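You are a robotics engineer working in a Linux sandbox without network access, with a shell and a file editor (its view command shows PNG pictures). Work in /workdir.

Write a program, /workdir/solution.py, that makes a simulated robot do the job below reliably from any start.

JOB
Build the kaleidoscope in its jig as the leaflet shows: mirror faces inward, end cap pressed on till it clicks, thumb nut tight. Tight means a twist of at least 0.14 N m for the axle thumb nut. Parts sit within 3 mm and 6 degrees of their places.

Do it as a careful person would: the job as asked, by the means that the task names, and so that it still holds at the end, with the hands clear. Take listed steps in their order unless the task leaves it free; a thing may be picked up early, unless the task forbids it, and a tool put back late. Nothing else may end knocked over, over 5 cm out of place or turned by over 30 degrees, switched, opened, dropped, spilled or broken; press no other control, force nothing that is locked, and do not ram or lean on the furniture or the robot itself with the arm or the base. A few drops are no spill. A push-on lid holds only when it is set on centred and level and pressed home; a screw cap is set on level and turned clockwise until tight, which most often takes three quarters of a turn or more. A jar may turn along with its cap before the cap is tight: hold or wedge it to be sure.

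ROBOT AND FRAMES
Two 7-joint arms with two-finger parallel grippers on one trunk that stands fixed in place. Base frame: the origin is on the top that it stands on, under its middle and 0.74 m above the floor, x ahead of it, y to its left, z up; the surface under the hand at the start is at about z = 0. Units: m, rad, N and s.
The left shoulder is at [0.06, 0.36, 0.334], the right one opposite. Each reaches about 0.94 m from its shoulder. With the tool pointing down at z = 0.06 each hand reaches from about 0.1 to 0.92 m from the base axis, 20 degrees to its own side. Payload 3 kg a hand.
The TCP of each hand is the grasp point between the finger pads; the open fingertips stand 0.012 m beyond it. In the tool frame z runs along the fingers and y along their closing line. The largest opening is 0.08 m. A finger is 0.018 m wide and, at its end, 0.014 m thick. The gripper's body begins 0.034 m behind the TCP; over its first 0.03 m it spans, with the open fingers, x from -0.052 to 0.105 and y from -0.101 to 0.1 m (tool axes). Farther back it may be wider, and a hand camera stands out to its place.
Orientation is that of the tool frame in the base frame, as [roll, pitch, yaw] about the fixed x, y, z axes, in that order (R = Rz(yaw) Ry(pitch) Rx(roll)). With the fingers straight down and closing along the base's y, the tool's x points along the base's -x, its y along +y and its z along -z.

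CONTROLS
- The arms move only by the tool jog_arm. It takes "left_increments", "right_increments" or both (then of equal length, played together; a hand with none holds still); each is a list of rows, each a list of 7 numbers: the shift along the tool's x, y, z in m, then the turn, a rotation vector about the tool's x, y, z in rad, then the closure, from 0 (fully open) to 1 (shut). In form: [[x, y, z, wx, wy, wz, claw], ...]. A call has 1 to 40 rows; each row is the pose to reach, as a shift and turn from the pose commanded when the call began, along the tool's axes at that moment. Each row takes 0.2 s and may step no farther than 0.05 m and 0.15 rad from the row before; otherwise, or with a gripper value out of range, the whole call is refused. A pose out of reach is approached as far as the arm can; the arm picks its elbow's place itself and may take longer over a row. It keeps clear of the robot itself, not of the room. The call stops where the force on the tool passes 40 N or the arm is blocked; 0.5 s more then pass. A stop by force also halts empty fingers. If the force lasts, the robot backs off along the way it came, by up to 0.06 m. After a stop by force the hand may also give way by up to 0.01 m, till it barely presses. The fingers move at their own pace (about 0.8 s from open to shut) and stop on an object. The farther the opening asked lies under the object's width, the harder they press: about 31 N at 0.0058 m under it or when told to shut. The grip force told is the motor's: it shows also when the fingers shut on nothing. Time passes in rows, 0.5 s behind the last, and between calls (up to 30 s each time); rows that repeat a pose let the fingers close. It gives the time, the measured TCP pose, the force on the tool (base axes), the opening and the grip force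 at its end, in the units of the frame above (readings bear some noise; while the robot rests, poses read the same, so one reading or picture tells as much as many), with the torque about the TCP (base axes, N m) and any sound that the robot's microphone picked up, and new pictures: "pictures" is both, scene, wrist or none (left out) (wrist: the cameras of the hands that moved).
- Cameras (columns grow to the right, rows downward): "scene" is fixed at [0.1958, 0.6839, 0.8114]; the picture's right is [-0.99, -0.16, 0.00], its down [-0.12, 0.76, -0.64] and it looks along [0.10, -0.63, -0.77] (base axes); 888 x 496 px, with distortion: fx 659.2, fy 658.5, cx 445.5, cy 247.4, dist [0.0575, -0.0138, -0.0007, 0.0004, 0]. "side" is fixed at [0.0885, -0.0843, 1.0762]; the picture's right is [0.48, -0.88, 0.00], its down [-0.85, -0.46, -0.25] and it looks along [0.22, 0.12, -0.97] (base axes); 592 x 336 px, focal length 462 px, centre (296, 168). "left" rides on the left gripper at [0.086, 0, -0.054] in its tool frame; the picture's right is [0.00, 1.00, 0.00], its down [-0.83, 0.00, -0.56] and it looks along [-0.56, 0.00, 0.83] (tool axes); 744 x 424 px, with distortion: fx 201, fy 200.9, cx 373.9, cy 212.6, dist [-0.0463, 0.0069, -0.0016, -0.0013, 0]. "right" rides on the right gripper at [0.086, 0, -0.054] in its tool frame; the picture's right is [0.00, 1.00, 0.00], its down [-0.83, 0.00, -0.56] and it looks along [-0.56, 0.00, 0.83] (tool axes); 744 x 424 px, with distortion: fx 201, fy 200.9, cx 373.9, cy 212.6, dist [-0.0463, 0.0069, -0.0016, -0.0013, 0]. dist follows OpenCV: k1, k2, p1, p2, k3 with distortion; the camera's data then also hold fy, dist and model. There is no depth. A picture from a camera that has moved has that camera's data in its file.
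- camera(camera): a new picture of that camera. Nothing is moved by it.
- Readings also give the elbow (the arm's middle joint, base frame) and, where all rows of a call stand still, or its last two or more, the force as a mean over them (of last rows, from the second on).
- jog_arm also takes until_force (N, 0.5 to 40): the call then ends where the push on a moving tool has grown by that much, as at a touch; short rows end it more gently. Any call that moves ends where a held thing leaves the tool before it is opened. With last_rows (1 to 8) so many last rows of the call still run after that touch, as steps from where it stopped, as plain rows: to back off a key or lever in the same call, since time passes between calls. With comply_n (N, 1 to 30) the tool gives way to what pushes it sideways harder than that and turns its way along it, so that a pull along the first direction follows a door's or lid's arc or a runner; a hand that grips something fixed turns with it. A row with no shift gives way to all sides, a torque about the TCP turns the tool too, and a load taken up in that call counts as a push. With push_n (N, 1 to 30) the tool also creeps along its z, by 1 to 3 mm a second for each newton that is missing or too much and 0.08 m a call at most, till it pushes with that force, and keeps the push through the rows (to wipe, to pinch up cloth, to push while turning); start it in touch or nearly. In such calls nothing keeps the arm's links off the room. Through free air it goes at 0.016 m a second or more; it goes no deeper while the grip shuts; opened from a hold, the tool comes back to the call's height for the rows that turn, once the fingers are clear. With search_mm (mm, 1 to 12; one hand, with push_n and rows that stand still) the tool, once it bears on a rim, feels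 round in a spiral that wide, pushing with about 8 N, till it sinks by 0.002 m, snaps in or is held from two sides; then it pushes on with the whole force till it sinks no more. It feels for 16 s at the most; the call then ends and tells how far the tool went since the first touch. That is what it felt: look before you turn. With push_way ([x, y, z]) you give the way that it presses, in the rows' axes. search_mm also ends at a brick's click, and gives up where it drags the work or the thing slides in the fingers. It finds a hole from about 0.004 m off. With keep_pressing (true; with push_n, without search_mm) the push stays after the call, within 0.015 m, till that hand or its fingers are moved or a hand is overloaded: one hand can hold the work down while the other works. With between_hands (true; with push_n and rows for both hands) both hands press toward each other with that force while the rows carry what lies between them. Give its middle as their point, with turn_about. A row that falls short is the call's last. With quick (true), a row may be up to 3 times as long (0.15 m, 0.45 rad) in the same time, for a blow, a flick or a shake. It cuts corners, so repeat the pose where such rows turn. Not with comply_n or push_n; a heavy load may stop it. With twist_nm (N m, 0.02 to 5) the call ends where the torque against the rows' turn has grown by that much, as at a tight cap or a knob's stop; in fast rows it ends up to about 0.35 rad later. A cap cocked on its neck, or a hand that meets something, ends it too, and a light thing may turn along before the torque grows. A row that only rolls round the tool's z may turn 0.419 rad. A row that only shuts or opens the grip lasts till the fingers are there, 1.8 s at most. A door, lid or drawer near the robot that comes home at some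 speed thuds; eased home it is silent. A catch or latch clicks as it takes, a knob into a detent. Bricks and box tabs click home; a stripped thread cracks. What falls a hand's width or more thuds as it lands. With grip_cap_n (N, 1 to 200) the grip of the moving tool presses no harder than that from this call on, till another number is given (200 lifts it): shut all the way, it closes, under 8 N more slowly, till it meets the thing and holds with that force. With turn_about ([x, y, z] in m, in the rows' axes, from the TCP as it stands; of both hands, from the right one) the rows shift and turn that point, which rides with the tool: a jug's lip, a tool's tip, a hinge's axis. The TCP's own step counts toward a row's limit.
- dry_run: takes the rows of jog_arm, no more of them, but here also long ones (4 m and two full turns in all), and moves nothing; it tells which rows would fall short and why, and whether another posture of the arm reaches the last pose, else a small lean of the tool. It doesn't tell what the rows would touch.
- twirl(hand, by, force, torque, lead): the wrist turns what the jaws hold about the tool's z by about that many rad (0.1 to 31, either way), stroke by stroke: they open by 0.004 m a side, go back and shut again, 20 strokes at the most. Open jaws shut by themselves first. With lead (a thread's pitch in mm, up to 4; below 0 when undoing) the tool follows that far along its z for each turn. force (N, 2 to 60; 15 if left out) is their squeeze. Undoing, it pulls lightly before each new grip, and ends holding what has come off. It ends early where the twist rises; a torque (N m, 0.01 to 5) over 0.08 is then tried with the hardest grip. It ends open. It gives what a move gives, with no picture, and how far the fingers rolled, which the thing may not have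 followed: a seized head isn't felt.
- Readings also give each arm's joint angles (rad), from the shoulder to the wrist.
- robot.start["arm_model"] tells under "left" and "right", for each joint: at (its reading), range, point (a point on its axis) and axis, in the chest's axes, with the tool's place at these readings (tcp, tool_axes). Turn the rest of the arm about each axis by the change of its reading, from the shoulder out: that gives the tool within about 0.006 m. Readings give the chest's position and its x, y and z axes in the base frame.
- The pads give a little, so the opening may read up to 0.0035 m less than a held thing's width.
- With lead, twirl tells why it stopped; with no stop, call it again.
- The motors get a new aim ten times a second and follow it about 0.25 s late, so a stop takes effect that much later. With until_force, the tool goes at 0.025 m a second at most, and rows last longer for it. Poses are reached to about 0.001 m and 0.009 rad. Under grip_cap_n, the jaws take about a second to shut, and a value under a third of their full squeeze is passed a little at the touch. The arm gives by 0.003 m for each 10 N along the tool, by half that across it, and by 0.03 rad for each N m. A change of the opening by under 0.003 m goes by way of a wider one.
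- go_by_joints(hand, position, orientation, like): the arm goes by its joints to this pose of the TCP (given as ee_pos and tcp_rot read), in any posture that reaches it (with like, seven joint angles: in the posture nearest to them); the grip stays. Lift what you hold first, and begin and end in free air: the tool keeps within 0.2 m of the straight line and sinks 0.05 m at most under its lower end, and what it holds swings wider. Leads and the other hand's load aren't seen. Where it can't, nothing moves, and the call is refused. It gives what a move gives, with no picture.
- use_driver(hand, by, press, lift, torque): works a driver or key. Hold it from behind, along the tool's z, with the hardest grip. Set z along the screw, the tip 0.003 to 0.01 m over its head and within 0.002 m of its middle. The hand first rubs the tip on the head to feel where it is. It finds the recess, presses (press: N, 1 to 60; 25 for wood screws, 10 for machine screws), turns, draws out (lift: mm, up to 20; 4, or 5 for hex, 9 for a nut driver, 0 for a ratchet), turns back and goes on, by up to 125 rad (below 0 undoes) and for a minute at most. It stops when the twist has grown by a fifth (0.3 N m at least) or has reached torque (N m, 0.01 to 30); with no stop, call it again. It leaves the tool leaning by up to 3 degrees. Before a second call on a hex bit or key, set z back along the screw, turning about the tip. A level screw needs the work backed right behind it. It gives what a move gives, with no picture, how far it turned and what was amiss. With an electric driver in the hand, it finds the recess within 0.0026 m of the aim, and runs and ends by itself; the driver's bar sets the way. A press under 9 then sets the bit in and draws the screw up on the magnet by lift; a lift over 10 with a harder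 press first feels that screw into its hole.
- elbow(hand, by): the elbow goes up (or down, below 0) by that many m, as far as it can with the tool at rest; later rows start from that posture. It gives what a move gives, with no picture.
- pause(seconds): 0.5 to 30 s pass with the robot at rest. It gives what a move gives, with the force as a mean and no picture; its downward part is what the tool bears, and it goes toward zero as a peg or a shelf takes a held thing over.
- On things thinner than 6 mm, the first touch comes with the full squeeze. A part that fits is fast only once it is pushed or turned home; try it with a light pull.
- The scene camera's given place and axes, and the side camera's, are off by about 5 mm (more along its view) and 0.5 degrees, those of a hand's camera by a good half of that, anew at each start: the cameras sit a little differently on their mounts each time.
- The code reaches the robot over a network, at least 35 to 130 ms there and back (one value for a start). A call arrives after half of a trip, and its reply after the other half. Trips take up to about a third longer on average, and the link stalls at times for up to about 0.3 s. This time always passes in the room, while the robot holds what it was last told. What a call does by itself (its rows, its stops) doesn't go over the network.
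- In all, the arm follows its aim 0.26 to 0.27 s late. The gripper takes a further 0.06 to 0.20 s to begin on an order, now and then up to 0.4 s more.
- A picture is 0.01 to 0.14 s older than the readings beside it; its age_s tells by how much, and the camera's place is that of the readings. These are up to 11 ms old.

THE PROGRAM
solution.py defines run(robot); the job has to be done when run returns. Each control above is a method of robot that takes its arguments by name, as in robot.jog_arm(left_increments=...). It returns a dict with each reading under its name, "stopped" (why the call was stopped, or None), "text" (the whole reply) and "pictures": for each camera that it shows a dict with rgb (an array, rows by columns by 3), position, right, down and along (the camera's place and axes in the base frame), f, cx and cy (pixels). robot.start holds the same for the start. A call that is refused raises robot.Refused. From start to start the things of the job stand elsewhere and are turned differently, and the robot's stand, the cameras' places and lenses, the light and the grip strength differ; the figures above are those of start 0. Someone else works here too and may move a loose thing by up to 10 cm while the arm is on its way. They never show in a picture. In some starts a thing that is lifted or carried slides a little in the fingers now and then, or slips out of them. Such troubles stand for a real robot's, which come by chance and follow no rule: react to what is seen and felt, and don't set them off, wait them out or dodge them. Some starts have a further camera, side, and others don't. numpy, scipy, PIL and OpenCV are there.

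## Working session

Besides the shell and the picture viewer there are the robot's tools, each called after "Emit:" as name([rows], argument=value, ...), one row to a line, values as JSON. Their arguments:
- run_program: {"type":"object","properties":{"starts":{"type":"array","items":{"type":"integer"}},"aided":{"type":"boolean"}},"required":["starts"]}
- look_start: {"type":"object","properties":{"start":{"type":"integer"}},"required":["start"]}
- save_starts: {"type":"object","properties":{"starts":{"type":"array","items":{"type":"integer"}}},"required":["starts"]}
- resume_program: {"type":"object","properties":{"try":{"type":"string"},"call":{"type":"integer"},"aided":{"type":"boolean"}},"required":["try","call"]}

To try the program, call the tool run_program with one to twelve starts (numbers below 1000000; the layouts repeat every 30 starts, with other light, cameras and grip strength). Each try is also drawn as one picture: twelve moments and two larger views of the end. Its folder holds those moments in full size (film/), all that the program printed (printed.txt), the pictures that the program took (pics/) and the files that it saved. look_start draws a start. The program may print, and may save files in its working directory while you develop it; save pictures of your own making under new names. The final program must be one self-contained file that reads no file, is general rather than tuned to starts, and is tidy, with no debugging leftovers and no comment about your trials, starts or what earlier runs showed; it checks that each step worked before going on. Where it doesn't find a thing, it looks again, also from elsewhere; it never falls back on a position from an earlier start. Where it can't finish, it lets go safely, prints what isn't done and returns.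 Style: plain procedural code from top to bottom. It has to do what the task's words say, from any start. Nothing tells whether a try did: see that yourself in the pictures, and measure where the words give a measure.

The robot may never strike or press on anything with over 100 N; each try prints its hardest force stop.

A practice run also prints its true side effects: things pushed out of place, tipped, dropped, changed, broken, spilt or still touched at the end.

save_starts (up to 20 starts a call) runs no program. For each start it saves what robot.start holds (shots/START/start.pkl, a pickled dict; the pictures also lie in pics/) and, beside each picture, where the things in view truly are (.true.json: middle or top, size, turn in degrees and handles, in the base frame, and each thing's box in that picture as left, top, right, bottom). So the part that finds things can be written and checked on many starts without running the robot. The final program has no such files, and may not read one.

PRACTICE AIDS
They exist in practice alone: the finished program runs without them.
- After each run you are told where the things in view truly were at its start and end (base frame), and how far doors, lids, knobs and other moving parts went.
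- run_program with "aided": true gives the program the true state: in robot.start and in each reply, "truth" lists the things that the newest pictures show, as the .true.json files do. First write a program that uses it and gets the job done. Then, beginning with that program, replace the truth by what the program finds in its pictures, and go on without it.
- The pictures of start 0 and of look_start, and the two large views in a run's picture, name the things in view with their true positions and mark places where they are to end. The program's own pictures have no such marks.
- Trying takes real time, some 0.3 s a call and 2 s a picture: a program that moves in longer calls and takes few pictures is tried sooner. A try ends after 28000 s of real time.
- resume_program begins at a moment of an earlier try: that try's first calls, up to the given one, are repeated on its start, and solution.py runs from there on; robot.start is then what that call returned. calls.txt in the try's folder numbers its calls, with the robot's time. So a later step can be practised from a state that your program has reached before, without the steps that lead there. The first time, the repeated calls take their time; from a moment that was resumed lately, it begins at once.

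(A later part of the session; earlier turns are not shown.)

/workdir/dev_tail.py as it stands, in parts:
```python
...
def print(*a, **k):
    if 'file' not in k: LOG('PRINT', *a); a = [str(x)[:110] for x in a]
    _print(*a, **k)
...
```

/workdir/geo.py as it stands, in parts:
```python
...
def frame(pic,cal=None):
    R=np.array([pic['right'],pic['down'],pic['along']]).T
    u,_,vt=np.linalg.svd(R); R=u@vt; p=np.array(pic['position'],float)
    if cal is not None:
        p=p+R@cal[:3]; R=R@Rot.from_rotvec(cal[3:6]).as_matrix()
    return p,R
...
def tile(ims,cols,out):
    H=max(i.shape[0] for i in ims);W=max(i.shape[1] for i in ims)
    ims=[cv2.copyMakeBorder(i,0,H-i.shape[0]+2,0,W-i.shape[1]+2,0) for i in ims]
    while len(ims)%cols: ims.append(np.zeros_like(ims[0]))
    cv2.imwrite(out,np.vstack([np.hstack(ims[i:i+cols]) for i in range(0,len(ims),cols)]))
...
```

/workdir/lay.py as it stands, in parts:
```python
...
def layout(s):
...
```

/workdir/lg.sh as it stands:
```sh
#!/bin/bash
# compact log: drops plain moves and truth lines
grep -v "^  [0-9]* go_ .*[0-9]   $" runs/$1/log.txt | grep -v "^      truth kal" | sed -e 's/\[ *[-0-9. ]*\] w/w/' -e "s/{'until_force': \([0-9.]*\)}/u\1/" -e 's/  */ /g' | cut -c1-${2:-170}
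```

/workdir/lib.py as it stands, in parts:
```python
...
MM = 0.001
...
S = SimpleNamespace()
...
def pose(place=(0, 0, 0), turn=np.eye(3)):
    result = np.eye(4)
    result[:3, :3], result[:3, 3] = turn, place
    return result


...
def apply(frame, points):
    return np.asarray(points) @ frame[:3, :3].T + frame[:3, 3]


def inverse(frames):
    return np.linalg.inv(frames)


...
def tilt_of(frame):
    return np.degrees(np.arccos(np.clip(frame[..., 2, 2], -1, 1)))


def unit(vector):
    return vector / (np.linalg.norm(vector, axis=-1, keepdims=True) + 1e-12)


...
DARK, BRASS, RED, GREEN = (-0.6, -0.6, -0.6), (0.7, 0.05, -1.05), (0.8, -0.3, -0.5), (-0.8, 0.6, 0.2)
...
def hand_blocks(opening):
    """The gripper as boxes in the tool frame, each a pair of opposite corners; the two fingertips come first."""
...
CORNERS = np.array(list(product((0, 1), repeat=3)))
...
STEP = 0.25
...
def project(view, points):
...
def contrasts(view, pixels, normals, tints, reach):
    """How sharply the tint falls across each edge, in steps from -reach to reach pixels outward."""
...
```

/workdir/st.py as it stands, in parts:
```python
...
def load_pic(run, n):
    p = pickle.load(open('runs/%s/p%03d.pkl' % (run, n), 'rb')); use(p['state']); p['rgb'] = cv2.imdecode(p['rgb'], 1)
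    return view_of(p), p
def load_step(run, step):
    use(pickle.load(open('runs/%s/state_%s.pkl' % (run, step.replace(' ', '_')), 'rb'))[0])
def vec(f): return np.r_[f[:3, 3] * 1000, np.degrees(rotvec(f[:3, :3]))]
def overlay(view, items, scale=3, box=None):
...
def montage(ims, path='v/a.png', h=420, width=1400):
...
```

```bash
cd /workdir && cat lay.py | head -30; python lay.py | head -40; for s in 6 11 13; do ./lg.sh 032_start$s 150 | grep -B9 -A1 "the part has slip" | grep -v "fit\|PIC" ; echo; done
```

```text
import json,glob,pickle
from lib import *
def layout(s):
    th={}
    for f in glob.glob(f'/workdir/shots/{s%30}/pics/*.true.json')+glob.glob(f'/workdir/shots/{s%30+30}/pics/*.true.json'):
        for t in json.load(open(f))['things']: th[(t['name'],tuple(np.round(t['centre'],2)))]=t
    m=sorted([t['centre'] for t in th.values() if 'mirror' in t['name']],key=lambda c:c[1]); B=np.array([m[0][0]+.021,m[0][1]-.13,0])
    out={}
    for kind,word,h in (('cap','cap',.012),('red wheel','red',.007),('spacer','spacer',.005),('green wheel','green',.007),('nut','nut',.007)):
        l=[t for t in th.values() if word in t['name']]
        if not l: continue
        t=l[0]; c=np.array(t['centre']); R=rot('z',t['yaw']+90)
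        if kind=='cap': c=c+R@[.0083,0,0]
        if 5<t['tilt']<45:
            d=np.abs(c-B)[:2]-BOARD_HALF; k=d.argmax(); o=np.zeros(3); o[k]=np.sign((c-B)[k]); R=spin(np.cross(UP,o)*np.radians(t['tilt']))
        if t['tilt']>45: R=R@rot('y',90)
        out[kind]=pose(c,R)@pose((0,0,-h))
    return B,out
def setup(s):
    B,parts=layout(s)
    S.board=thing('board',pose(B)); S.things={'barrel':thing('barrel',pose(B)),'jig':thing('jig',pose(B))}; S.held=None
    for k,f in parts.items(): S.things[k]=thing(k,f)
    return B,parts
 best_pose 0.97 tilt 0
 102 jog t170/343 [ 428.7 -411.9 73.4] w38.3 F [0.3, 0.1, -0.6] -0.01 u4 
 104 jog t172/348 [ 428.5 -411.2 45.1] w38.3 F [0.6, 0.9, 0.4] 0.02 u4 
 105 jog t174/351 [ 428.5 -411.2 45.2] w25.3 F [0.8, -0.5, 0.1] 0.0 
 106 jog t178/358 [ 427.8 -411.9 105.7] w25.3 F [0.0, 0.6, -1.1] 0.0 u10 
> carry_to_seat cap 0.09
 107 go_ t180/363 [ 444. -243. 195.2] w0.0 F [0.1, -0.1, -0.2] 0.01 {'heard': 'thud'} 
PRINT cap: the part has slipped out of the fingers
> recover

 236 jog t409/752 [ 229.7 -250.9 30. ] w27.3 F [-0.3, -0.4, 0.0] -0.03 u4 
 237 jog t410/756 [ 229.6 -250.8 30.1] w15.3 F [-0.4, -0.1, 0.3] 0.0 
PRINT green wheel: the arm has no room for a straight move
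> recover
 238 jog t412/759 [ 229.6 -250.8 30.1] w15.3 F [0.1, 0.3, 0.5] -0.02 
 239 jog t413/763 [ 229.9 -250.5 50.4] w15.3 F [0.0, 0.7, 0.2] 0.0 u12 
> carry_to_seat green wheel 0.05050000000000002
PRINT green wheel: the part has slipped out of the fingers
> recover

 best_pose 0.91 tilt 0
 185 jog t273/563 [ 469.5 -451.8 58. ] w27.8 F [0.6, -1.0, 0.9] 0.02 u4 
 187 jog t275/567 [ 470.8 -452. 30. ] w27.8 F [0.5, 0.3, -0.5] 0.03 u4 
 188 jog t277/571 [ 470.8 -452. 30. ] w15.4 F [0.8, -0.1, 0.3] 0.02 
 189 jog t279/575 [ 470.1 -451. 57.9] w0.2 F [0.3, 0.9, 0.6] 0.0 u10 STOP stopped in row 8 (right hand): the held thing left the tool
PRINT red wheel: the part has slipped out of the fingers
> recover
```

```bash
cd /workdir && cat > q2.py <<'E'
from lay import *
for s in range(30):
    B,parts=layout(s)
    out='%2d B(%.2f,%5.2f)'%(s,*B[:2])
    for k,n in (('R','red wheel'),('G','green wheel'),('C','cap'),('S','spacer'),('N','nut')):
        f=parts.get(n)
        if f is None: out+=' %s ?                    '%k; continue
        c=f[:3,3]; r=np.linalg.norm(c[:2]-(0.06,-0.36)); t=tilt_of(f)
        out+=' %s(%4d,%4d)r%3d%s%s'%(k,*((c[:2]-B[:2])*1000),r*1000,'t%2d'%t if t>1 else '   ','m' if c[2]<0.005 else ' ')
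    print(out)
E
python q2.py; ./lg.sh 032_start11 170 | sed -n 360,372p >/dev/null; sed -n 355,372p runs/032_start11/log.txt | cut -c1-180; sed -n 155,160p runs/032_start6/log.txt | cut -c1-180
```

```text
 0 B(0.32, 0.07) R(  84,-251)r387     G( -77,-362)r194t16  C(  39, 100)r609     S(  87,  15)r565     N( -75, -37)r434    
 1 B(0.37,-0.08) R( 122,-283)r432     G(-115,   1)r341     C(  80,  64)r521     S( -52,-130)r297     N(-122,-291)r188    
 2 B(0.37,-0.03) R(-105,-285)r208     G(  13,-184)r354     C(-123, 134)r500     S( -57, -60)r369     N(  59,  24)r512    
 3 B(0.37,-0.13) R( -80,-195)r232     G(-111,  87)r373     C( 131, -29)r484     S(-179,-204)r133   m N( 113,-122)r437    
 4 B(0.37, 0.02) R( -88,-155)r316     G( 119,-123)r499     C(  52, 180)r667     S(  77,-336)r389     N(  81, -36)r520    
 5 B(0.32,-0.13) R(-126,-125)r170     G(-165,  -6)r242t17  C( -76, 160)r431     S( -90,-346)r205     N( 127,-249)r387    
 6 B(0.37,-0.08) R(-170,-159)r184t15  G( 129,-113)r469     C(  55,-330)r369     S( -64, -55)r333     N(-118,-271)r192    
 7 B(0.37,-0.13) R(  49,-188)r362     G(-111,-199)r200     C(-112, -66)r256     S(-153,  95)r360     N( -99,-345)r239    
 8 B(0.37,-0.08) R( -77,-358)r245     G(-112,-100)r266     C( -66,  74)r430     S(  80, -60)r447     N(  47,-316)r359    
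 9 B(0.37,-0.08) R(-177, -59)r257t14  G( -24,-278)r286     C(  99,-315)r411     S( -51,-383)r278t89  N(-138,-316)r174    
10 B(0.32, 0.02) R( 101,  43)r556     G(  74,-123)r420     C(-104,  80)r486     S ?                     N(-106,   3)r412    
11 B(0.32, 0.07) R(-169,-167)r278t15  G( -91,-323)r200     C( -51,-141)r356     S( 112, -31)r546     N(-158, -75)r369    
12 B(0.37,-0.08) R(  96,  53)r525     G(-105,  83)r416     C(  33, 182)r576     S(  54, -63)r424     N(-156, -74)r257    
13 B(0.37,-0.13) R(  99,-321)r419     G( -46, -91)r297     C(-129,  42)r326     S(-152,-266)r162     N( -76,-338)r258    
14 B(0.37,-0.08) R(-138,-241)r175     G( 104,   4)r502     C(  63, 114)r542     S(-109,  43)r379     N( 114,-214)r429    
15 B(0.32,-0.13) R( -77,-272)r187     G(-121, -31)r242     C(  96,  48)r452     S(-145,  59)r311     N(-186,-305)r105t89 
16 B(0.32,-0.03) R(-122,-222)r175     G(  75,-289)r337     C(  84, 101)r552     S( 138, -40)r491     N( -41,-292)r221    
17 B(0.37,-0.08) R(  75,-278)r385     G(-132,  72)r394     C( -99,-182)r232     S( -27, -81)r345     N(-153,-115)r227    
18 B(0.37,-0.08) R(-158, -25)r296     G(-157,-254)r155     C(-109, 133)r459     S(  89,-140)r422     N( 102, -17)r489    
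19 B(0.37, 0.02) R( -43,-245)r298     G(  90,-308)r406     C(-140,-339)r174     S( 140,-179)r492     N( 121, -40)r548    
20 B(0.32,-0.13) R( -84,-151)r192     G(  86,-133)r360     C( -50,-355)r244     S(  19,-347)r302     N( 131, -51)r429    
21 B(0.37,-0.13) R( 107,-200)r419     G(  92, 134)r542     C(-109, 157)r436     S(-147, -81)r220     N(  73, -17)r437    
22 B(0.32,-0.03) R( -99, -28)r341     G(  86,-107)r411     C(-114, 201)r551     S(-112,  82)r438     N(-164,-117)r233    
23 B(0.32, 0.02) R( -32,-298)r242     G(  40,-105)r407     C( -95,  38)r449     S( -78, -60)r367     N(-118,-187)r239    
24 B(0.32,-0.03) R( 117,-205)r397     G( 101,  61)r532     C( -99, -46)r325     S ?                     N(  86, -62)r438    
25 B(0.37, 0.02) R( 108,-115)r495     G(-100,-358)r210     C(-120, 125)r540     S(-147, -90)r332     N( 131,-246)r460    
26 B(0.37,-0.08) R( 134,-248)r445     G( -59,-116)r299     C( 117, -57)r481     S(  10,  61)r467     N(-156, -98)r237    
27 B(0.32,-0.03) R( 134,-126)r443     G(-115,-228)r177     C( 100, 146)r597     S( -44,-185)r259     N(  90,  24)r499    
28 B(0.37,-0.08) R( -59,-353)r261     G(-149,-227)r169     C( -73, 210)r544     S(  31,  73)r490     N(  52, -58)r425    
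29 B(0.37,-0.13) R( 108,-170)r423     G( -20,-106)r315     C(-150,  49)r321     S( -93, 148)r435     N( -30,-281)r283    
  234 jog t406/749 [ 229.6 -252.5   58. ] [ 1.    0.19 -0.73  2.88 -2.32 -0.18 -1.68] w27.3 F [0.8, -1.7, 0.2] 0.01 {'until_force': 4}  
  235 PIC 44
    fit green wheel 0.64 158 moved [-1.27 -1.38  0.    0.    0.    0.  ] at [ 230.09 -250.58   12.  ] 
  236 jog t409/752 [ 229.7 -250.9   30. ] [ 0.32  0.26 -0.08  2.87 -2.3  -0.03 -1.74] w27.3 F [-0.3, -0.4, 0.0] -0.03 {'until_force': 4}  
  237 jog t410/756 [ 229.6 -250.8   30.1] [ 0.32  0.26 -0.08  2.87 -2.3  -0.03 -1.74] w15.3 F [-0.4, -0.1, 0.3] 0.0   
PRINT green wheel: the arm has no room for a straight move
> recover
  238 jog t412/759 [ 229.6 -250.8   30.1] [ 0.32  0.26 -0.08  2.87 -2.3  -0.03 -1.74] w15.3 F [0.1, 0.3, 0.5] -0.02   
  239 jog t413/763 [ 229.9 -250.5   50.4] [ 0.87  0.19 -0.61  2.9  -2.2  -0.13 -1.83] w15.3 F [0.0, 0.7, 0.2] 0.0 {'until_force': 12}  
> carry_to_seat green wheel 0.05050000000000002
  240 go_ t416/768 [ 230.1 -249.6  100.2] [ 1.89  0.13 -1.46  2.82 -2.73 -0.33 -1.11] w0.0 F [0.5, 0.5, 0.1] 0.0   
PRINT green wheel: the part has slipped out of the fingers
> recover
  241 jog t417/769 [ 230.2 -249.5  100.2] [ 1.89  0.13 -1.46  2.82 -2.73 -0.33 -1.11] w0.0 F [0.0, 0.0, 0.7] 0.01   STOP stopped in row 1 (right hand): the held thing left the tool
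  242 jog t419/771 [ 230.2 -249.5  100.2] [ 1.89  0.13 -1.46  2.82 -2.73 -0.33 -1.11] w39.9 F [0.2, -0.3, -0.1] 0.03   
> pick green wheel
> locate green wheel
  243 go_ t421/773 [ 409.4 -123.7  127.4] [ 1.44  0.07 -0.9   2.66 -1.86  0.26 -0.82] w39.9 F [0.0, -0.1, 0.8] -0.01   
  105 jog t174/351 [ 428.5 -411.2   45.2] [-0.35  0.29  0.16  2.58  0.17  0.61  0.26] w25.3 F [0.8, -0.5, 0.1] 0.0   
  106 jog t178/358 [ 427.8 -411.9  105.7] [-0.35  0.1   0.16  2.6   0.18  0.77  0.27] w25.3 F [0.0, 0.6, -1.1] 0.0 {'until_force': 10}  
> carry_to_seat cap 0.09
  107 go_ t180/363 [ 444.  -243.   195.2] [ 0.13 -0.14  0.19  2.6  -0.09  0.82 -0.65] w0.0 F [0.1, -0.1, -0.2] 0.01  {'heard': 'thud'} 
PRINT cap: the part has slipped out of the fingers
> recover
```

```bash
cd /workdir && for s in 11 12; do echo == $s; grep -A1 "PIC" runs/032_start$s/log.txt | grep -B1 "truth green" | grep -v "^--" | paste - - | cut -c1-150; done; ./lg.sh 032_start12 170 | awk '/=== STEP green/,/=== STEP nut/' | head -70
```

```text
== 11
  264 PIC 48	      truth green colour wheel [0.34, 0.072, 0.232] -90.0 0 [0.225, 0.239]
  277 PIC 49	      truth green colour wheel [0.34, 0.07, 0.232] -96.0 3 [0.222, 0.243]
  293 PIC 50	      truth green colour wheel [0.34, 0.07, 0.233] -97.0 2 [0.225, 0.242]
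  306 PIC 51	      truth green colour wheel [0.34, 0.071, 0.233] -97.0 2 [0.224, 0.242]
== 12
  217 PIC 40	      truth green colour wheel [0.391, -0.079, 0.232] -90.0 0 [0.225, 0.239]
  231 PIC 41	      truth green colour wheel [0.39, -0.08, 0.234] -83.0 8 [0.219, 0.248]
=== STEP green wheel after call 201
> pick green wheel
 202 jog t354/751 [391.8 -78. 223.8] w27.8 F [0.3, -0.3, 0.9] -0.01 
 206 PIC 38
 fit green wheel 0.55 137 moved [ 0.78 -3.03 0. 0. 0. 0. ] at [263.71 4.1 12. ] 
 best_pose 0.55 tilt 0
 207 jog t361/760 [263.8 4.5 57.5] w27.8 F [-0.7, 0.1, 0.0] -0.03 u4 
 208 PIC 39
 fit green wheel 0.70 146 moved [-1.02 0.69 0. 0. 0. 0. ] at [264.4 3.07 12. ] 
 209 jog t363/764 [263.8 3.6 31.2] w27.8 F [0.7, -0.3, -0.2] -0.01 u4 
 210 jog t365/769 [263.8 3.5 31.2] w14.8 F [-0.1, -0.9, 0.1] -0.02 
 211 jog t368/776 [264. 1.5 89.5] w14.8 F [-1.0, 0.1, 0.1] 0.01 u10 
> carry_to_seat green wheel 0.05050000000000002
> line_up 0.029500000000000026
 217 PIC 40
 truth green colour wheel [0.391, -0.079, 0.232] -90.0 0 [0.225, 0.239]
 fit green wheel 0.88 139 moved [ 1.57 1.28 -1.09 -0.48 0.8 0. ] at [391.57 -78.37 224.2 ] 
 fit barrel 0.96 22 moved [-0.37 -0.79 0. 0. 0. -0.12] at [367.18 -80.15 0. ] 
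 218 jog t379/799 [389.1 -79.6 224.7] w14.8 F [-0.4, 0.0, -0.1] 0.01 u3 
 220 jog t381/803 [388. -80.3 219.6] w14.8 F [0.4, 0.0, -0.4] 0.04 u3 STOP stopped in row 4 (right hand): touch
 221 jog t398/862 [389.2 -81.3 218.9] w14.4 F [-0.9, -0.8, 3.8] -0.04 {'push_n': 4, 'search_mm': 4} {'the right tool went since the first touch': [0.0004, 0.0001, -0.0007
 222 jog t399/866 [388.9 -81.3 219.2] w14.4 F [0.8, -1.4, 1.5] -0.02 u3 STOP stopped in row 2 (right hand): touch
 223 jog t416/928 [387.9 -81.8 218.4] w14.4 F [-0.7, -1.5, 3.2] -0.03 {'push_n': 4, 'search_mm': 4} {'the right tool went since the first touch': [-0.0002, -0.0005, -0.00
 224 jog t417/932 [388.3 -81.3 218.7] w14.4 F [-0.3, 0.7, 1.1] 0.02 u3 STOP stopped in row 2 (right hand): touch
 225 jog t434/994 [388.6 -81.9 217.9] w14.4 F [-0.2, -1.3, 2.8] 0.0 {'push_n': 4, 'search_mm': 4} {'the right tool went since the first touch': [0.0001, -0.0005, -0.0007]
 226 jog t435/998 [389. -82. 218.] w14.4 F [-0.1, -0.2, 2.0] 0.01 u3 STOP stopped in row 2 (right hand): touch
 227 jog t453/1059 [389.9 -81.9 218.4] w14.4 F [0.9, -0.7, 3.1] -0.01 {'push_n': 4, 'search_mm': 4} {'the right tool went since the first touch': [0.0005, 0.0, 0.0003]} 
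PRINT green wheel: the green wheel does not go down the axle
> recover
 228 jog t454/1062 [390.1 -82.2 218.3] w14.4 F [0.4, -1.9, 3.7] -0.03 
 229 jog t455/1067 [389.8 -81.6 236.8] w14.4 F [-1.1, -0.2, -0.7] 0.0 u12 
> carry_to_seat green wheel 0.05050000000000002
> line_up 0.029500000000000026
 231 PIC 41
 truth green colour wheel [0.39, -0.08, 0.234] -83.0 8 [0.219, 0.248]
 fit green wheel 0.65 142 moved [-2.02 0.28 0.86 -0.43 -3.76 -0. ] at [388.66 -78.87 226.29] 
 fit barrel 1.00 25 moved [-0.71 -0.74 0. 0. 0. -0.17] at [366.84 -80.1 0. ] 
 233 jog t459/1078 [392. -80.9 223.2] w14.4 F [-0.5, 0.1, -2.1] 0.03 u3 
 235 jog t462/1087 [393.3 -80.4 206.5] w14.4 F [-0.4, -0.6, -0.1] 0.04 u3 STOP stopped in row 8 (right hand): touch
 236 jog t471/1117 [392.4 -82.3 194.5] w14.4 F [-0.8, 1.4, 0.9] 0.02 {'push_n': 4, 'search_mm': 4} {'the right tool went since the first touch': [-0.001, -0.0019, -0.012]
 237 jog t472/1120 [392.5 -82.1 194.5] w14.4 F [-0.1, 0.3, 0.9] 0.02 u3 STOP stopped in row 2 (right hand): touch
 238 jog t474/1125 [391.6 -82.4 194.8] w27.4 F [-0.2, -0.4, -0.2] 0.0 
 239 jog t476/1128 [392.9 -83.8 239.7] w27.4 F [-0.3, 0.0, 0.8] 0.0 u12 
> seen_in_seat green wheel
 240 PIC 42
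 fit green wheel 0.72 145 moved [ 0.14 -1.41 0.6 0. 0. -0. ] at [390.7 -80.73 175.6 ] 
=== STEP nut after call 240
```

```bash
cd /workdir && cat > q1.py <<'E'
from st import *
ims=[]
for run,n,name in (('032_start12',38,'green wheel'),('032_start12',40,None),('032_start11',48,None),('032_start11',49,None)):
    view,p=load_pic(run,n)
    it=S.things.get(name) if name else S.held
    t=[t for t in p['truth'] if 'green' in t['name']][0]
    print(run,n,vec(it.frame),t['centre'],t['tilt'],vec(S.mount))
    it.frame=pose(np.array(t['centre'])-(0,0,0.007),it.frame[:3,:3])
    ims.append(overlay(view,[it],5))
montage(ims,h=480)
E
python q1.py
```

```text
032_start12 38 [263.38   0.98  12.     0.     0.   159.35] [0.264, 0.003, 0.019] 0 [ 2.17  1.53 -8.57 -0.27  0.34 -0.01]
032_start12 40 [390.01 -79.65 225.3   -0.03   0.05   0.12] [0.391, -0.079, 0.232] 0 [ 2.17  1.53 -8.57 -0.27  0.34 -0.01]
032_start11 48 [341.2   71.31 225.     0.01   0.13  -0.15] [0.34, 0.072, 0.232] 0 [-1.81  2.04 -1.67  0.32  0.08 -0.07]
032_start11 49 [340.99  71.08 224.77   0.04  -0.06  -0.22] [0.34, 0.07, 0.232] 3 [-1.81  2.04 -1.67  0.32  0.08 -0.07]
```

View /workdir/v/a.png

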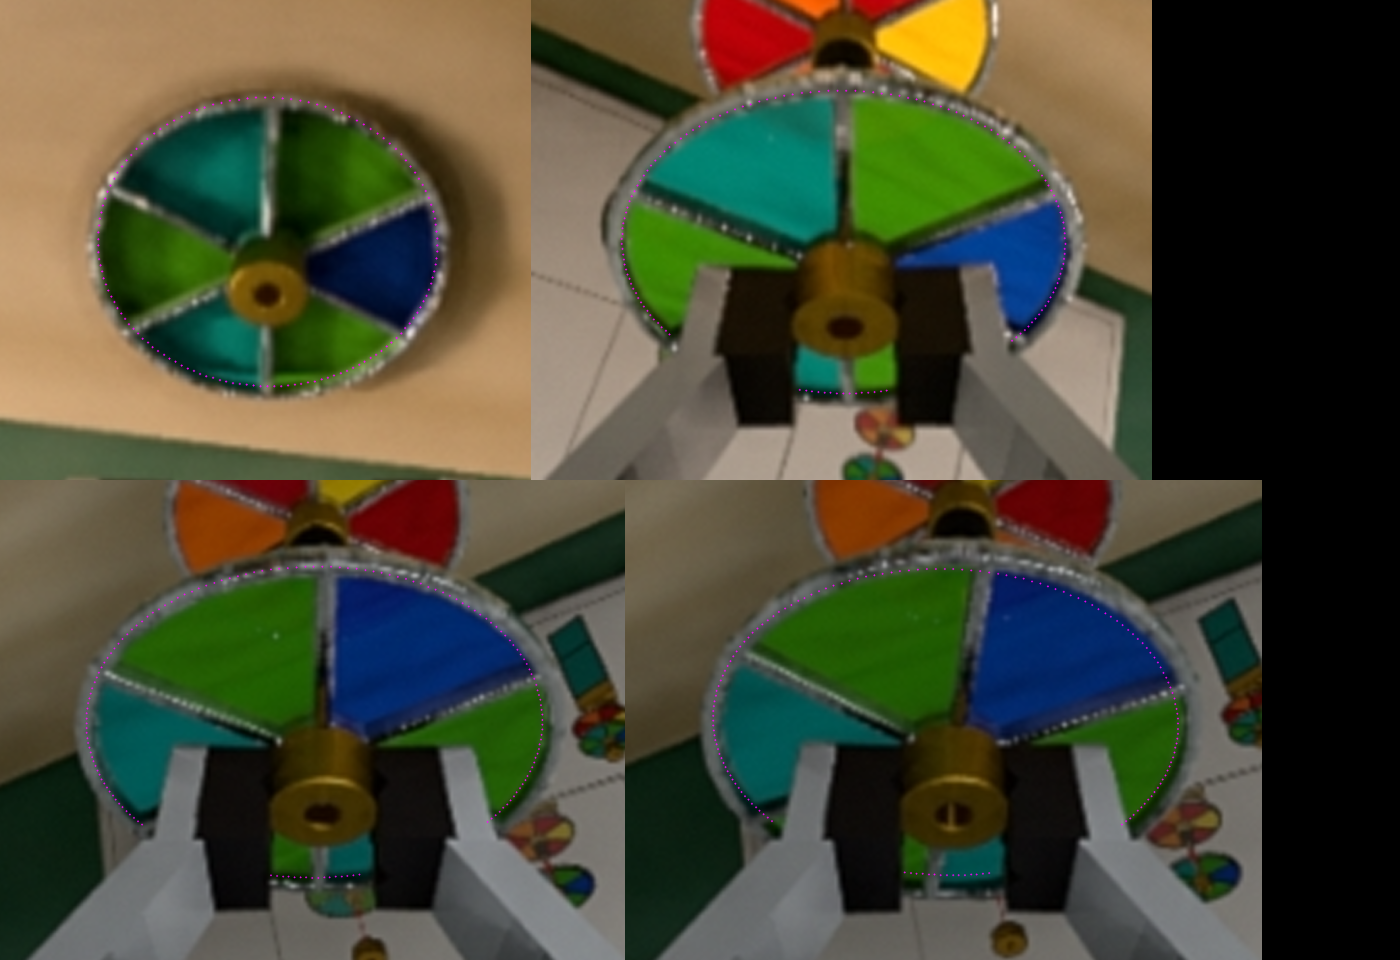

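```bash
cd /workdir && for s in 1 2 3 4 5 6 7 9 10 11 12 13; do echo -n "$s: "; grep "fit board" runs/032_start$s/log.txt | tail -1 | cut -c1-200; done; ./lg.sh 032_start12 150 | grep "fit barrel\|fit board\|STEP"; cat > q1.py <<'E'
from st import *
ims=[]
for run,n in (('032_start12',6),('032_start11',6),('032_start2',6),('032_start7',6)):
    view,p=load_pic(run,n)
    view2,p2=load_pic(run,12); m=S.mount
    view,p=load_pic(run,n); S.mount=m
    sc=6
    im = cv2.resize(np.clip(view.image, 0, 255).astype(np.uint8)[..., ::-1].copy(), None, fx=sc, fy=sc, interpolation=cv2.INTER_CUBIC)
    for lo,hi in hand_blocks(view.opening)[:2]:
        c=np.array([lo,hi])[CORNERS,np.arange(3)]
        for x,y in project(view,apply(view.tool,c)): cv2.circle(im,(int((x+.5)*sc),int((y+.5)*sc)),3,(255,0,255),-1)
    print(view.opening, vec(m))
    ims.append(im[200*sc:290*sc,260*sc:490*sc])
montage(ims,h=270)
E
python q1.py
```

```text
1:     fit board 0.94 3122 moved [ 0.08 -0.    0.    0.    0.    0.02] at [370.04 -80.48   0.  ] mount [ 1.55  0.04 -3.86  0.28  0.25 -0.33]
2:     fit board 0.93 3168 moved [ 0.12 -0.01  0.    0.    0.    0.02] at [370.15 -31.08   0.  ] mount [ 0.76 -0.58  3.35 -0.2  -0.02 -0.09]
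3:     fit board 0.95 2989 moved [ 0.09 -0.    0.    0.    0.    0.02] at [ 369.93 -130.72    0.  ] mount [-0.32  1.12 -0.67 -0.22  0.1   0.14]
4:     fit board 0.94 3138 moved [ 0.16 -0.02  0.    0.    0.    0.01] at [369.57  20.09   0.  ] mount [ 1.64  1.82  1.96 -0.39  0.15  0.  ]
5:     fit board 0.90 2965 moved [0.1  0.01 0.   0.   0.   0.02] at [ 320.4  -130.05    0.  ] mount [-3.07  0.93 -2.81 -0.06 -0.21  0.37]
6:     fit board 0.90 3134 moved [ 0.08 -0.01  0.    0.    0.    0.01] at [369.6  -80.44   0.  ] mount [ 1.53 -1.46 -2.31 -0.07  0.17  0.31]
7:     fit board 0.93 3018 moved [ 0.1  -0.02  0.    0.    0.    0.02] at [ 369.47 -129.27    0.  ] mount [-2.01  2.67  1.77  0.22  0.33  0.12]
9:     fit board 0.89 3058 moved [ 0.03 -0.01  0.    0.    0.    0.01] at [370.69 -79.98   0.  ] mount [-2.04  1.94 -0.97 -0.11  0.27  0.16]
10:     fit board 0.93 3054 moved [ 0.15 -0.01  0.    0.    0.    0.02] at [319.65  20.7    0.  ] mount [-1.85  0.89 -0.79 -0.26  0.13  0.19]
11:     fit board 0.89 3057 moved [ 0.03 -0.    0.    0.    0.    0.01] at [319.8   70.77   0.  ] mount [-1.81  2.04 -1.67  0.32  0.08 -0.07]
12:     fit board 0.93 2999 moved [0.07 0.01 0.   0.   0.   0.01] at [369.34 -79.91   0.  ] mount [ 2.17  1.53 -8.57 -0.27  0.34 -0.01]
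13:     fit board 0.93 3125 moved [ 0.19 -0.    0.    0.    0.    0.02] at [ 369.06 -130.7     0.  ] mount [ 1.11 -0.77  2.93 -0.14 -0.07  0.13]
=== STEP survey after call 0
 fit board 0.98 394 moved [ 1.63 -2.81 0. 0. 0. 0.01] at [366.63 -82.81 0. ] mount [ 0.05 -0.02 -8.35 -0.17 0.28 0. ]
 fit board 0.99 2219 moved [ 2.65 2.88 0. 0. 0. -0.01] at [369.27 -79.93 0. ] mount [ 2.51 1.6 -8.32 -0.26 0.31 -0. ]
 fit board 0.93 2999 moved [0.07 0.01 0. 0. 0. 0.01] at [369.34 -79.91 0. ] mount [ 2.17 1.53 -8.57 -0.27 0.34 -0.01]
=== STEP mirror 1 after call 14
 fit barrel 0.86 44 moved [ 0.48 -0.17 0. 0. 0. 0.27] at [369.49 -79.63 0. ] 
=== STEP mirror 2 after call 35
 fit barrel 0.90 79 moved [ 0.68 1.06 0. 0. 0. -0.34] at [370.17 -78.57 0. ] 
 fit barrel 0.93 84 moved [ 0.06 0.32 0. 0. 0. -0.04] at [370.23 -78.24 0. ] 
=== STEP mirror 3 after call 73
 fit barrel 0.98 52 moved [-1.44 -2.6 0. 0. 0. 0.08] at [368.78 -80.84 0. ] 
 fit barrel 0.94 82 moved [ 0.31 -0.57 0. 0. 0. 0.48] at [369.08 -81.41 0. ] 
=== STEP cap after call 106
 fit barrel 0.90 88 moved [-0.28 1.58 0. 0. 0. 0.06] at [368.8 -79.83 0. ] 
 fit barrel 0.91 112 moved [-0.29 0.08 0. 0. 0. -0.19] at [368.5 -79.76 0. ] 
=== STEP room for the wheels after call 129
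=== STEP red wheel after call 149
 fit barrel 0.88 50 moved [-0.95 0.4 0. 0. 0. -0. ] at [367.55 -79.36 0. ] 
=== STEP spacer after call 181
 fit barrel 0.34 38 moved [-0.69 -0.47 0. 0. 0. -0.07] at [366.86 -79.82 0. ] 
=== STEP green wheel after call 201
 fit barrel 0.96 22 moved [-0.37 -0.79 0. 0. 0. -0.12] at [367.18 -80.15 0. ] 
 fit barrel 1.00 25 moved [-0.71 -0.74 0. 0. 0. -0.17] at [366.84 -80.1 0. ] 
=== STEP nut after call 240
0.0801 [ 2.17  1.53 -8.57 -0.27  0.34 -0.01]
0.0802 [-1.81  2.04 -1.67  0.32  0.08 -0.07]
0.0799 [ 0.76 -0.58  3.35 -0.2  -0.02 -0.09]
0.0797 [-2.01  2.67  1.77  0.22  0.33  0.12]
```

View /workdir/v/a.png

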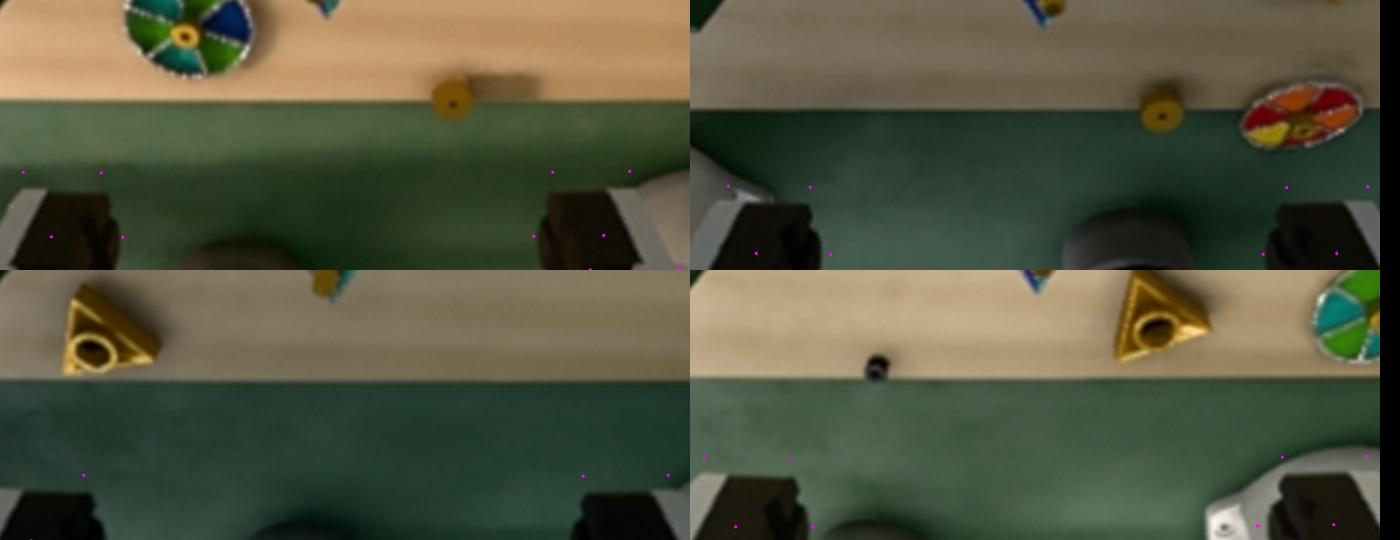

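```bash
cd /workdir && cat > q1.py <<'E'
from st import *
ims=[]
for run,n in (('032_start12',2),('032_start12',38),('032_start2',3),('032_start7',2),('032_start4',27),('032_start9',4)):
    view,p=load_pic(run,n)
    sc=8
    im=np.clip(view.image, 0, 255)
    im=(255*(im/255)**0.6).astype(np.uint8)
    im = cv2.resize(im[..., ::-1].copy(), None, fx=sc, fy=sc, interpolation=cv2.INTER_CUBIC)
    c=project(view,apply(view.tool,[(0,-view.opening/2-0.008,0)]))[0].astype(int)
    print(view.opening,c)
    ims.append(im[(c[1]-35)*sc:(c[1]+35)*sc,(c[0]-40)*sc:(c[0]+30)*sc])
montage(ims,h=460)
E
python q1.py
```

```text
0.0801 [278 292]
0.0278 [325 287]
0.0799 [269 302]
0.0797 [269 302]
0.0367 [313 293]
0.0802 [271 298]
```

View /workdir/v/a.png

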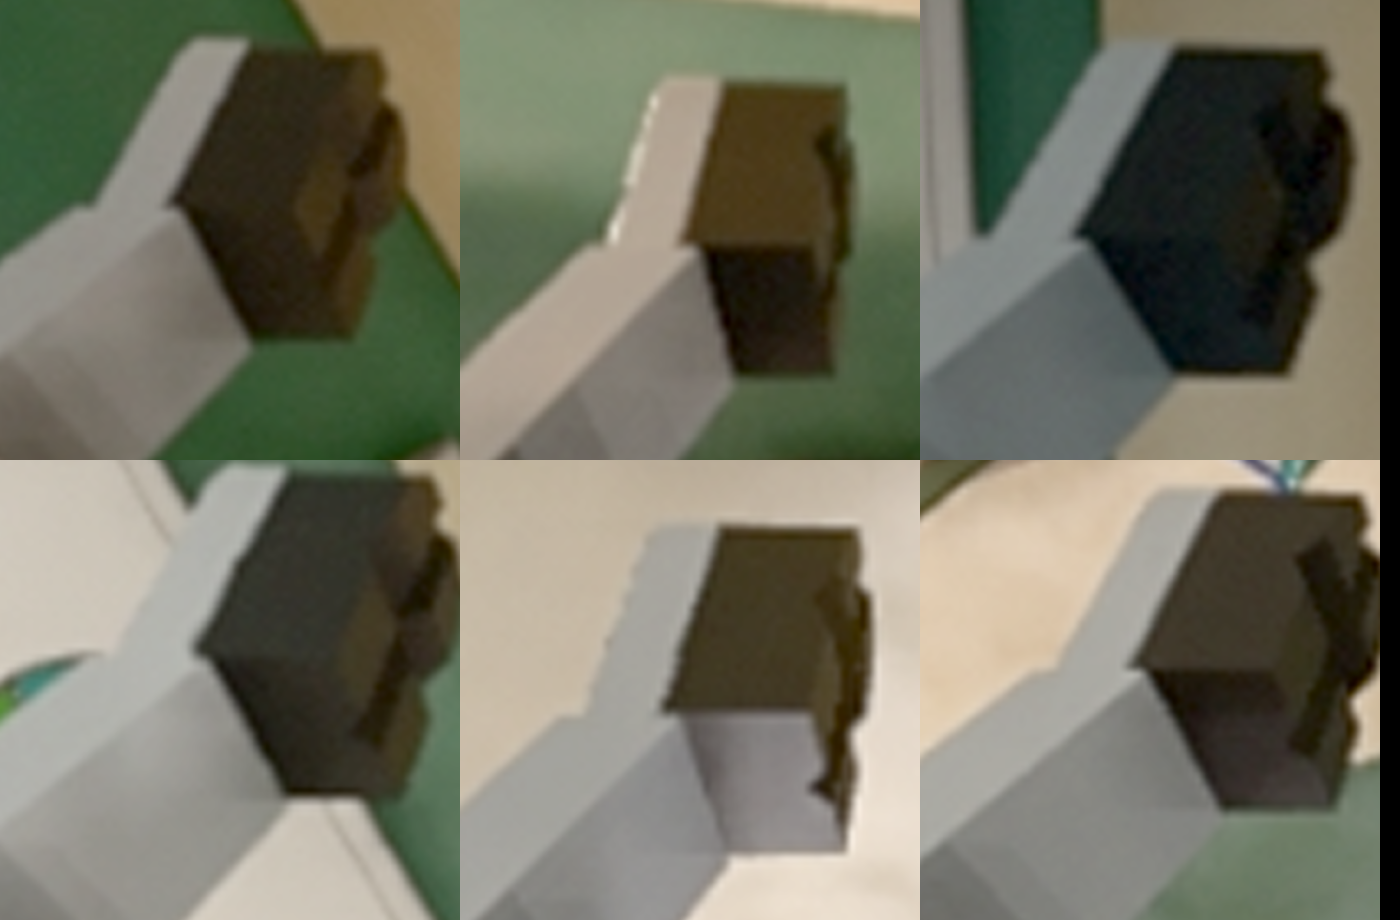

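```bash
cd /workdir && cat > q3.py <<'E'
from st import *
import glob,os
from scipy.optimize import least_squares
runs=['032_start%d'%s for s in (1,2,3,4,5,6,7,9,10,11,12,13)]+['030_start0']
def segs(g,side,w):
    a,z0,z1,y1,y2=g
    P=np.array([(a,w*(side+3.5),z1),(a,w*(side+y1-1),z1),(a,w*(side+y1),z1-1),(a,w*(side+y1),z0+1),(a-3,w*(side+y2),z0),(-a+1,w*(side+y2),z0),(-a,w*(side+y2-1),z0),(-a,w*(side+3.5),z0)])*MM
    return P.reshape(4,2,3)
g0=np.array([8.75,-8.75,8.75,10.5,10])
data=[]
for run in runs:
    load_step(run,'mirror 1'); m=S.mount.copy(); bal=S.balance
    rows=[]
    for n in range(1,7):
        view,p=load_pic(run,n); S.mount=m; S.balance=bal
        for w in (1,-1):
            sg=segs(g0,view.opening/2/MM,w)
            mid=project(view,apply(view.tool,[(0,w*(view.opening/2+.006),0)]))[0]
            for k,(A,B) in enumerate(sg):
                px=project(view,apply(view.tool,A+np.linspace(0,1,8)[:,None]*(B-A)))
                nrm=unit(px[-1]-px[0])[::-1]*(-1,1); nrm*=np.sign(nrm@(px.mean(0)-mid))
                c=contrasts(view,px,np.tile(nrm,(8,1)),np.tile(DARK,(8,1)),4).mean(0)
                i=c.argmax()
                if 0<i<len(c)-1 and c[i]>.15:
                    d=(i+.5*(c[i-1]-c[i+1])/(c[i-1]-2*c[i]+c[i+1]))*STEP-4
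                    rows.append((n,w,k,d,c[i]))
    r=np.array(rows)
    print(run,' '.join('%5.2f(%.2f)'%(np.median(r[(r[:,1]==w)&(r[:,2]==k),3]),np.std(r[(r[:,1]==w)&(r[:,2]==k),3])) for w in (1,-1) for k in range(4)))
E
python q3.py 2>&1 | grep -v Warn
```

```text
  return _methods._mean(a, axis=axis, dtype=dtype,
  ret = ret.dtype.type(ret / rcount)
  ret = _var(a, axis=axis, dtype=dtype, out=out, ddof=ddof,
  arrmean = um.true_divide(arrmean, div, out=arrmean,
  ret = ret.dtype.type(ret / rcount)
032_start1  0.31(0.79) -1.73(1.28)   nan(nan) -2.72(0.00)  0.55(1.05) -2.42(0.90)   nan(nan)   nan(nan)
032_start2  1.09(0.70) -0.58(0.96)   nan(nan)   nan(nan)  0.40(0.79) -1.07(1.31)   nan(nan)   nan(nan)
032_start3  0.61(1.05) -0.92(1.33)   nan(nan)   nan(nan)  0.27(1.12) -1.83(0.69)   nan(nan)   nan(nan)
032_start4 -0.14(0.76) -1.83(1.23)   nan(nan)   nan(nan) -0.50(0.64) -2.33(1.06)   nan(nan)   nan(nan)
032_start5  1.05(1.08) -2.35(1.38)   nan(nan) -3.59(0.00)  0.54(1.08) -1.74(0.69)   nan(nan)  1.15(0.00)
032_start6  0.53(1.03) -1.49(0.60)   nan(nan)  2.83(0.00)  0.53(0.93) -1.74(1.19)   nan(nan)   nan(nan)
032_start7  0.36(0.92) -1.47(0.80)   nan(nan)   nan(nan) -0.04(0.83) -1.82(0.83)   nan(nan)   nan(nan)
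032_start9  0.11(0.60) -1.11(0.82)   nan(nan)   nan(nan)  0.39(0.79) -0.99(0.80)   nan(nan)  3.87(0.00)
032_start10 -0.41(1.11) -2.27(1.40)   nan(nan)  3.25(0.00) -0.19(0.93) -2.50(0.69)   nan(nan)  1.45(1.43)
032_start11 -0.10(0.26) -2.19(1.22)   nan(nan)   nan(nan)  0.05(0.48) -1.60(1.20)   nan(nan)   nan(nan)
032_start12 -0.58(1.41) -2.35(1.11)   nan(nan) -3.53(2.35) -0.63(1.08) -3.48(0.73)   nan(nan) -1.29(2.50)
032_start13  0.39(1.23) -0.30(0.98)   nan(nan)  1.32(0.00)  0.68(1.04) -1.91(0.69)   nan(nan)   nan(nan)
030_start0  0.20(1.03) -2.02(0.91)   nan(nan) -1.61(2.13)  0.34(1.17) -1.98(1.24)   nan(nan) -1.74(2.09)
```

```bash
cd /workdir && cat > q4.py <<'E'
from st import *
for run in ('032_start12','032_start2'):
  for n in list(range(1,12))+[20,25,30,38,40]:
    view,p=load_pic(run,n)
    print(n,vec(inverse(view.tool)@view.camera),p['age_s'],p['f'],p['cx'],p['cy'], 'aim', vec(inverse(S.tool)@S.aim))
print({k:v for k,v in p.items() if k not in('rgb','state','truth')})
E
python q4.py
```

```text
1 [ 86.64  -0.31 -53.57 -26.79 -26.84  87.09] 0.034 201.0 373.9 212.6 aim [-0.7  -0.5  -0.4   0.06  0.08  0.22]
2 [ 86.63   0.72 -53.71 -26.86 -26.88  87.19] 0.023 201.0 373.9 212.6 aim [ 0.22 -0.09  0.22  0.21 -0.03  0.16]
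3 [ 86.27   0.65 -53.78 -26.81 -26.89  87.11] 0.038 201.0 373.9 212.6 aim [ 0.86  0.17  0.17  0.08 -0.09  0.18]
4 [ 85.04   0.14 -54.16 -26.79 -26.85  87.2 ] 0.03 201.0 373.9 212.6 aim [ 0.19 -0.49 -0.19  0.22 -0.11  0.27]
5 [ 85.33  -0.02 -54.23 -26.8  -26.76  87.18] 0.041 201.0 373.9 212.6 aim [-0.17  0.22  0.09 -0.03 -0.08 -0.1 ]
6 [ 84.9   -0.17 -54.2  -26.78 -26.66  87.1 ] 0.033 201.0 373.9 212.6 aim [ 0.43 -0.41 -0.1  -0.32 -0.   -0.11]
7 [ 85.3    0.29 -54.07 -26.78 -26.86  87.15] 0.036 201.0 373.9 212.6 aim [ 0.29 -0.18  0.05  0.09 -0.02  0.  ]
8 [ 84.92  -0.08 -54.33 -26.78 -26.72  87.1 ] 0.021 201.0 373.9 212.6 aim [ 0.35 -0.19 -0.82  0.1  -0.16 -0.21]
9 [ 85.22   0.41 -54.19 -26.68 -26.8   87.1 ] 0.045 201.0 373.9 212.6 aim [-0.27 -0.08 -0.23  0.25 -0.12 -0.09]
10 [ 85.55  -0.05 -54.33 -26.75 -26.83  87.17] 0.02 201.0 373.9 212.6 aim [ 1.68  0.78  1.11 -0.03  0.    0.05]
11 [ 84.53   0.23 -53.74 -26.7  -26.79  87.1 ] 0.026 201.0 373.9 212.6 aim [-0.09 -0.07 -0.18 -0.02  0.23 -0.11]
20 [ 85.58  -0.84 -53.82 -26.79 -26.84  87.14] 0.041 201.0 373.9 212.6 aim [-0.82  0.13  1.05  0.06  0.06  0.  ]
25 [ 86.57  -0.27 -54.29 -26.8  -26.79  87.11] 0.028 201.0 373.9 212.6 aim [ 0.35 -0.64 -1.    0.    0.    0.  ]
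30 [ 86.04   0.93 -53.4  -26.86 -26.89  87.13] 0.021 201.0 373.9 212.6 aim [-0.03  0.36  0.7  -0.09 -0.    0.1 ]
38 [ 84.92  -0.   -53.97 -26.75 -26.77  87.12] 0.044 201.0 373.9 212.6 aim [ 0.24  0.26 -0.1  -0.09  0.11  0.05]
40 [ 86.32   0.25 -54.07 -26.8  -26.89  87.06] 0.03 201.0 373.9 212.6 aim [-0.62  0.01 -0.2  -0.   -0.06  0.03]
1 [ 86.23  -1.14 -54.53 -26.64 -26.8   86.99] 0.041 201.0 373.9 212.6 aim [-0.36 -0.9  -0.18  0.16  0.31  0.08]
2 [ 86.58  -0.34 -54.45 -26.76 -26.87  86.98] 0.027 201.0 373.9 212.6 aim [ 0.02  0.52 -0.52  0.01  0.08  0.02]
3 [ 87.33   0.04 -54.09 -26.82 -26.89  87.05] 0.047 201.0 373.9 212.6 aim [ 0.87 -0.45  0.3   0.13 -0.03 -0.06]
4 [ 86.93   0.52 -54.38 -26.79 -26.75  87.01] 0.045 201.0 373.9 212.6 aim [-0.1  -0.21 -0.19 -0.21  0.12  0.  ]
5 [ 86.57   0.92 -54.44 -26.73 -26.9   86.8 ] 0.019 201.0 373.9 212.6 aim [ 0.07  0.52 -0.34  0.21 -0.08 -0.  ]
6 [ 86.2    0.69 -54.7  -26.76 -26.77  87.03] 0.043 201.0 373.9 212.6 aim [-0.25 -0.44 -0.4   0.09 -0.    0.  ]
7 [ 86.43   0.27 -54.3  -26.79 -26.85  86.96] 0.047 201.0 373.9 212.6 aim [-0.05 -0.51 -0.15 -0.05 -0.19  0.04]
8 [ 86.5    0.61 -54.33 -26.8  -26.83  86.99] 0.045 201.0 373.9 212.6 aim [ 0.42  0.61 -0.78  0.02 -0.03 -0.05]
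9 [ 87.19   0.39 -54.14 -26.76 -26.82  87.03] 0.048 201.0 373.9 212.6 aim [ 0.48 -0.21 -0.28 -0.03  0.08  0.15]
10 [ 86.62   0.45 -54.23 -26.7  -26.78  86.99] 0.035 201.0 373.9 212.6 aim [ 0.25 -0.7   0.14  0.    0.11  0.  ]
11 [ 86.29   0.69 -54.49 -26.78 -26.75  87.  ] 0.023 201.0 373.9 212.6 aim [ 0.66  0.09 -0.24  0.09 -0.06 -0.01]
20 [ 86.65   0.68 -54.52 -26.89 -26.7   86.97] 0.04 201.0 373.9 212.6 aim [-0.09  0.26 -0.62  0.05 -0.21  0.04]
25 [ 86.04  -0.68 -54.36 -26.83 -26.79  86.95] 0.034 201.0 373.9 212.6 aim [ 0.33 -0.52  0.27  0.01  0.    0.23]
30 [ 86.52   0.67 -54.79 -26.78 -26.75  87.05] 0.02 201.0 373.9 212.6 aim [ 0.68  0.16 -0.3   0.   -0.    0.1 ]
38 [ 86.72  -0.31 -54.43 -26.8  -26.79  86.98] 0.026 201.0 373.9 212.6 aim [ 0.37  0.27 -0.5   0.09 -0.11  0.09]
40 [ 86.74  -0.5  -54.3  -26.79 -26.78  86.96] 0.038 201.0 373.9 212.6 aim [-0.44 -0.09 -0.3   0.    0.   -0.  ]
{'position': array([ 0.37, -0.12,  0.28]), 'right': array([-0.96,  0.26,  0.  ]), 'down': array([0.22, 0.8 , 0.56]), 'along': array([ 0.15,  0.54, -0.83]), 'f': 201.0, 'cx': 373.9, 'cy': 212.6, 'fy': 200.9, 'dist': array([-0.05,  0.01, -0.  , -0.  ,  0.  ]), 'model': 'radial', 'age_s': 0.038}
```

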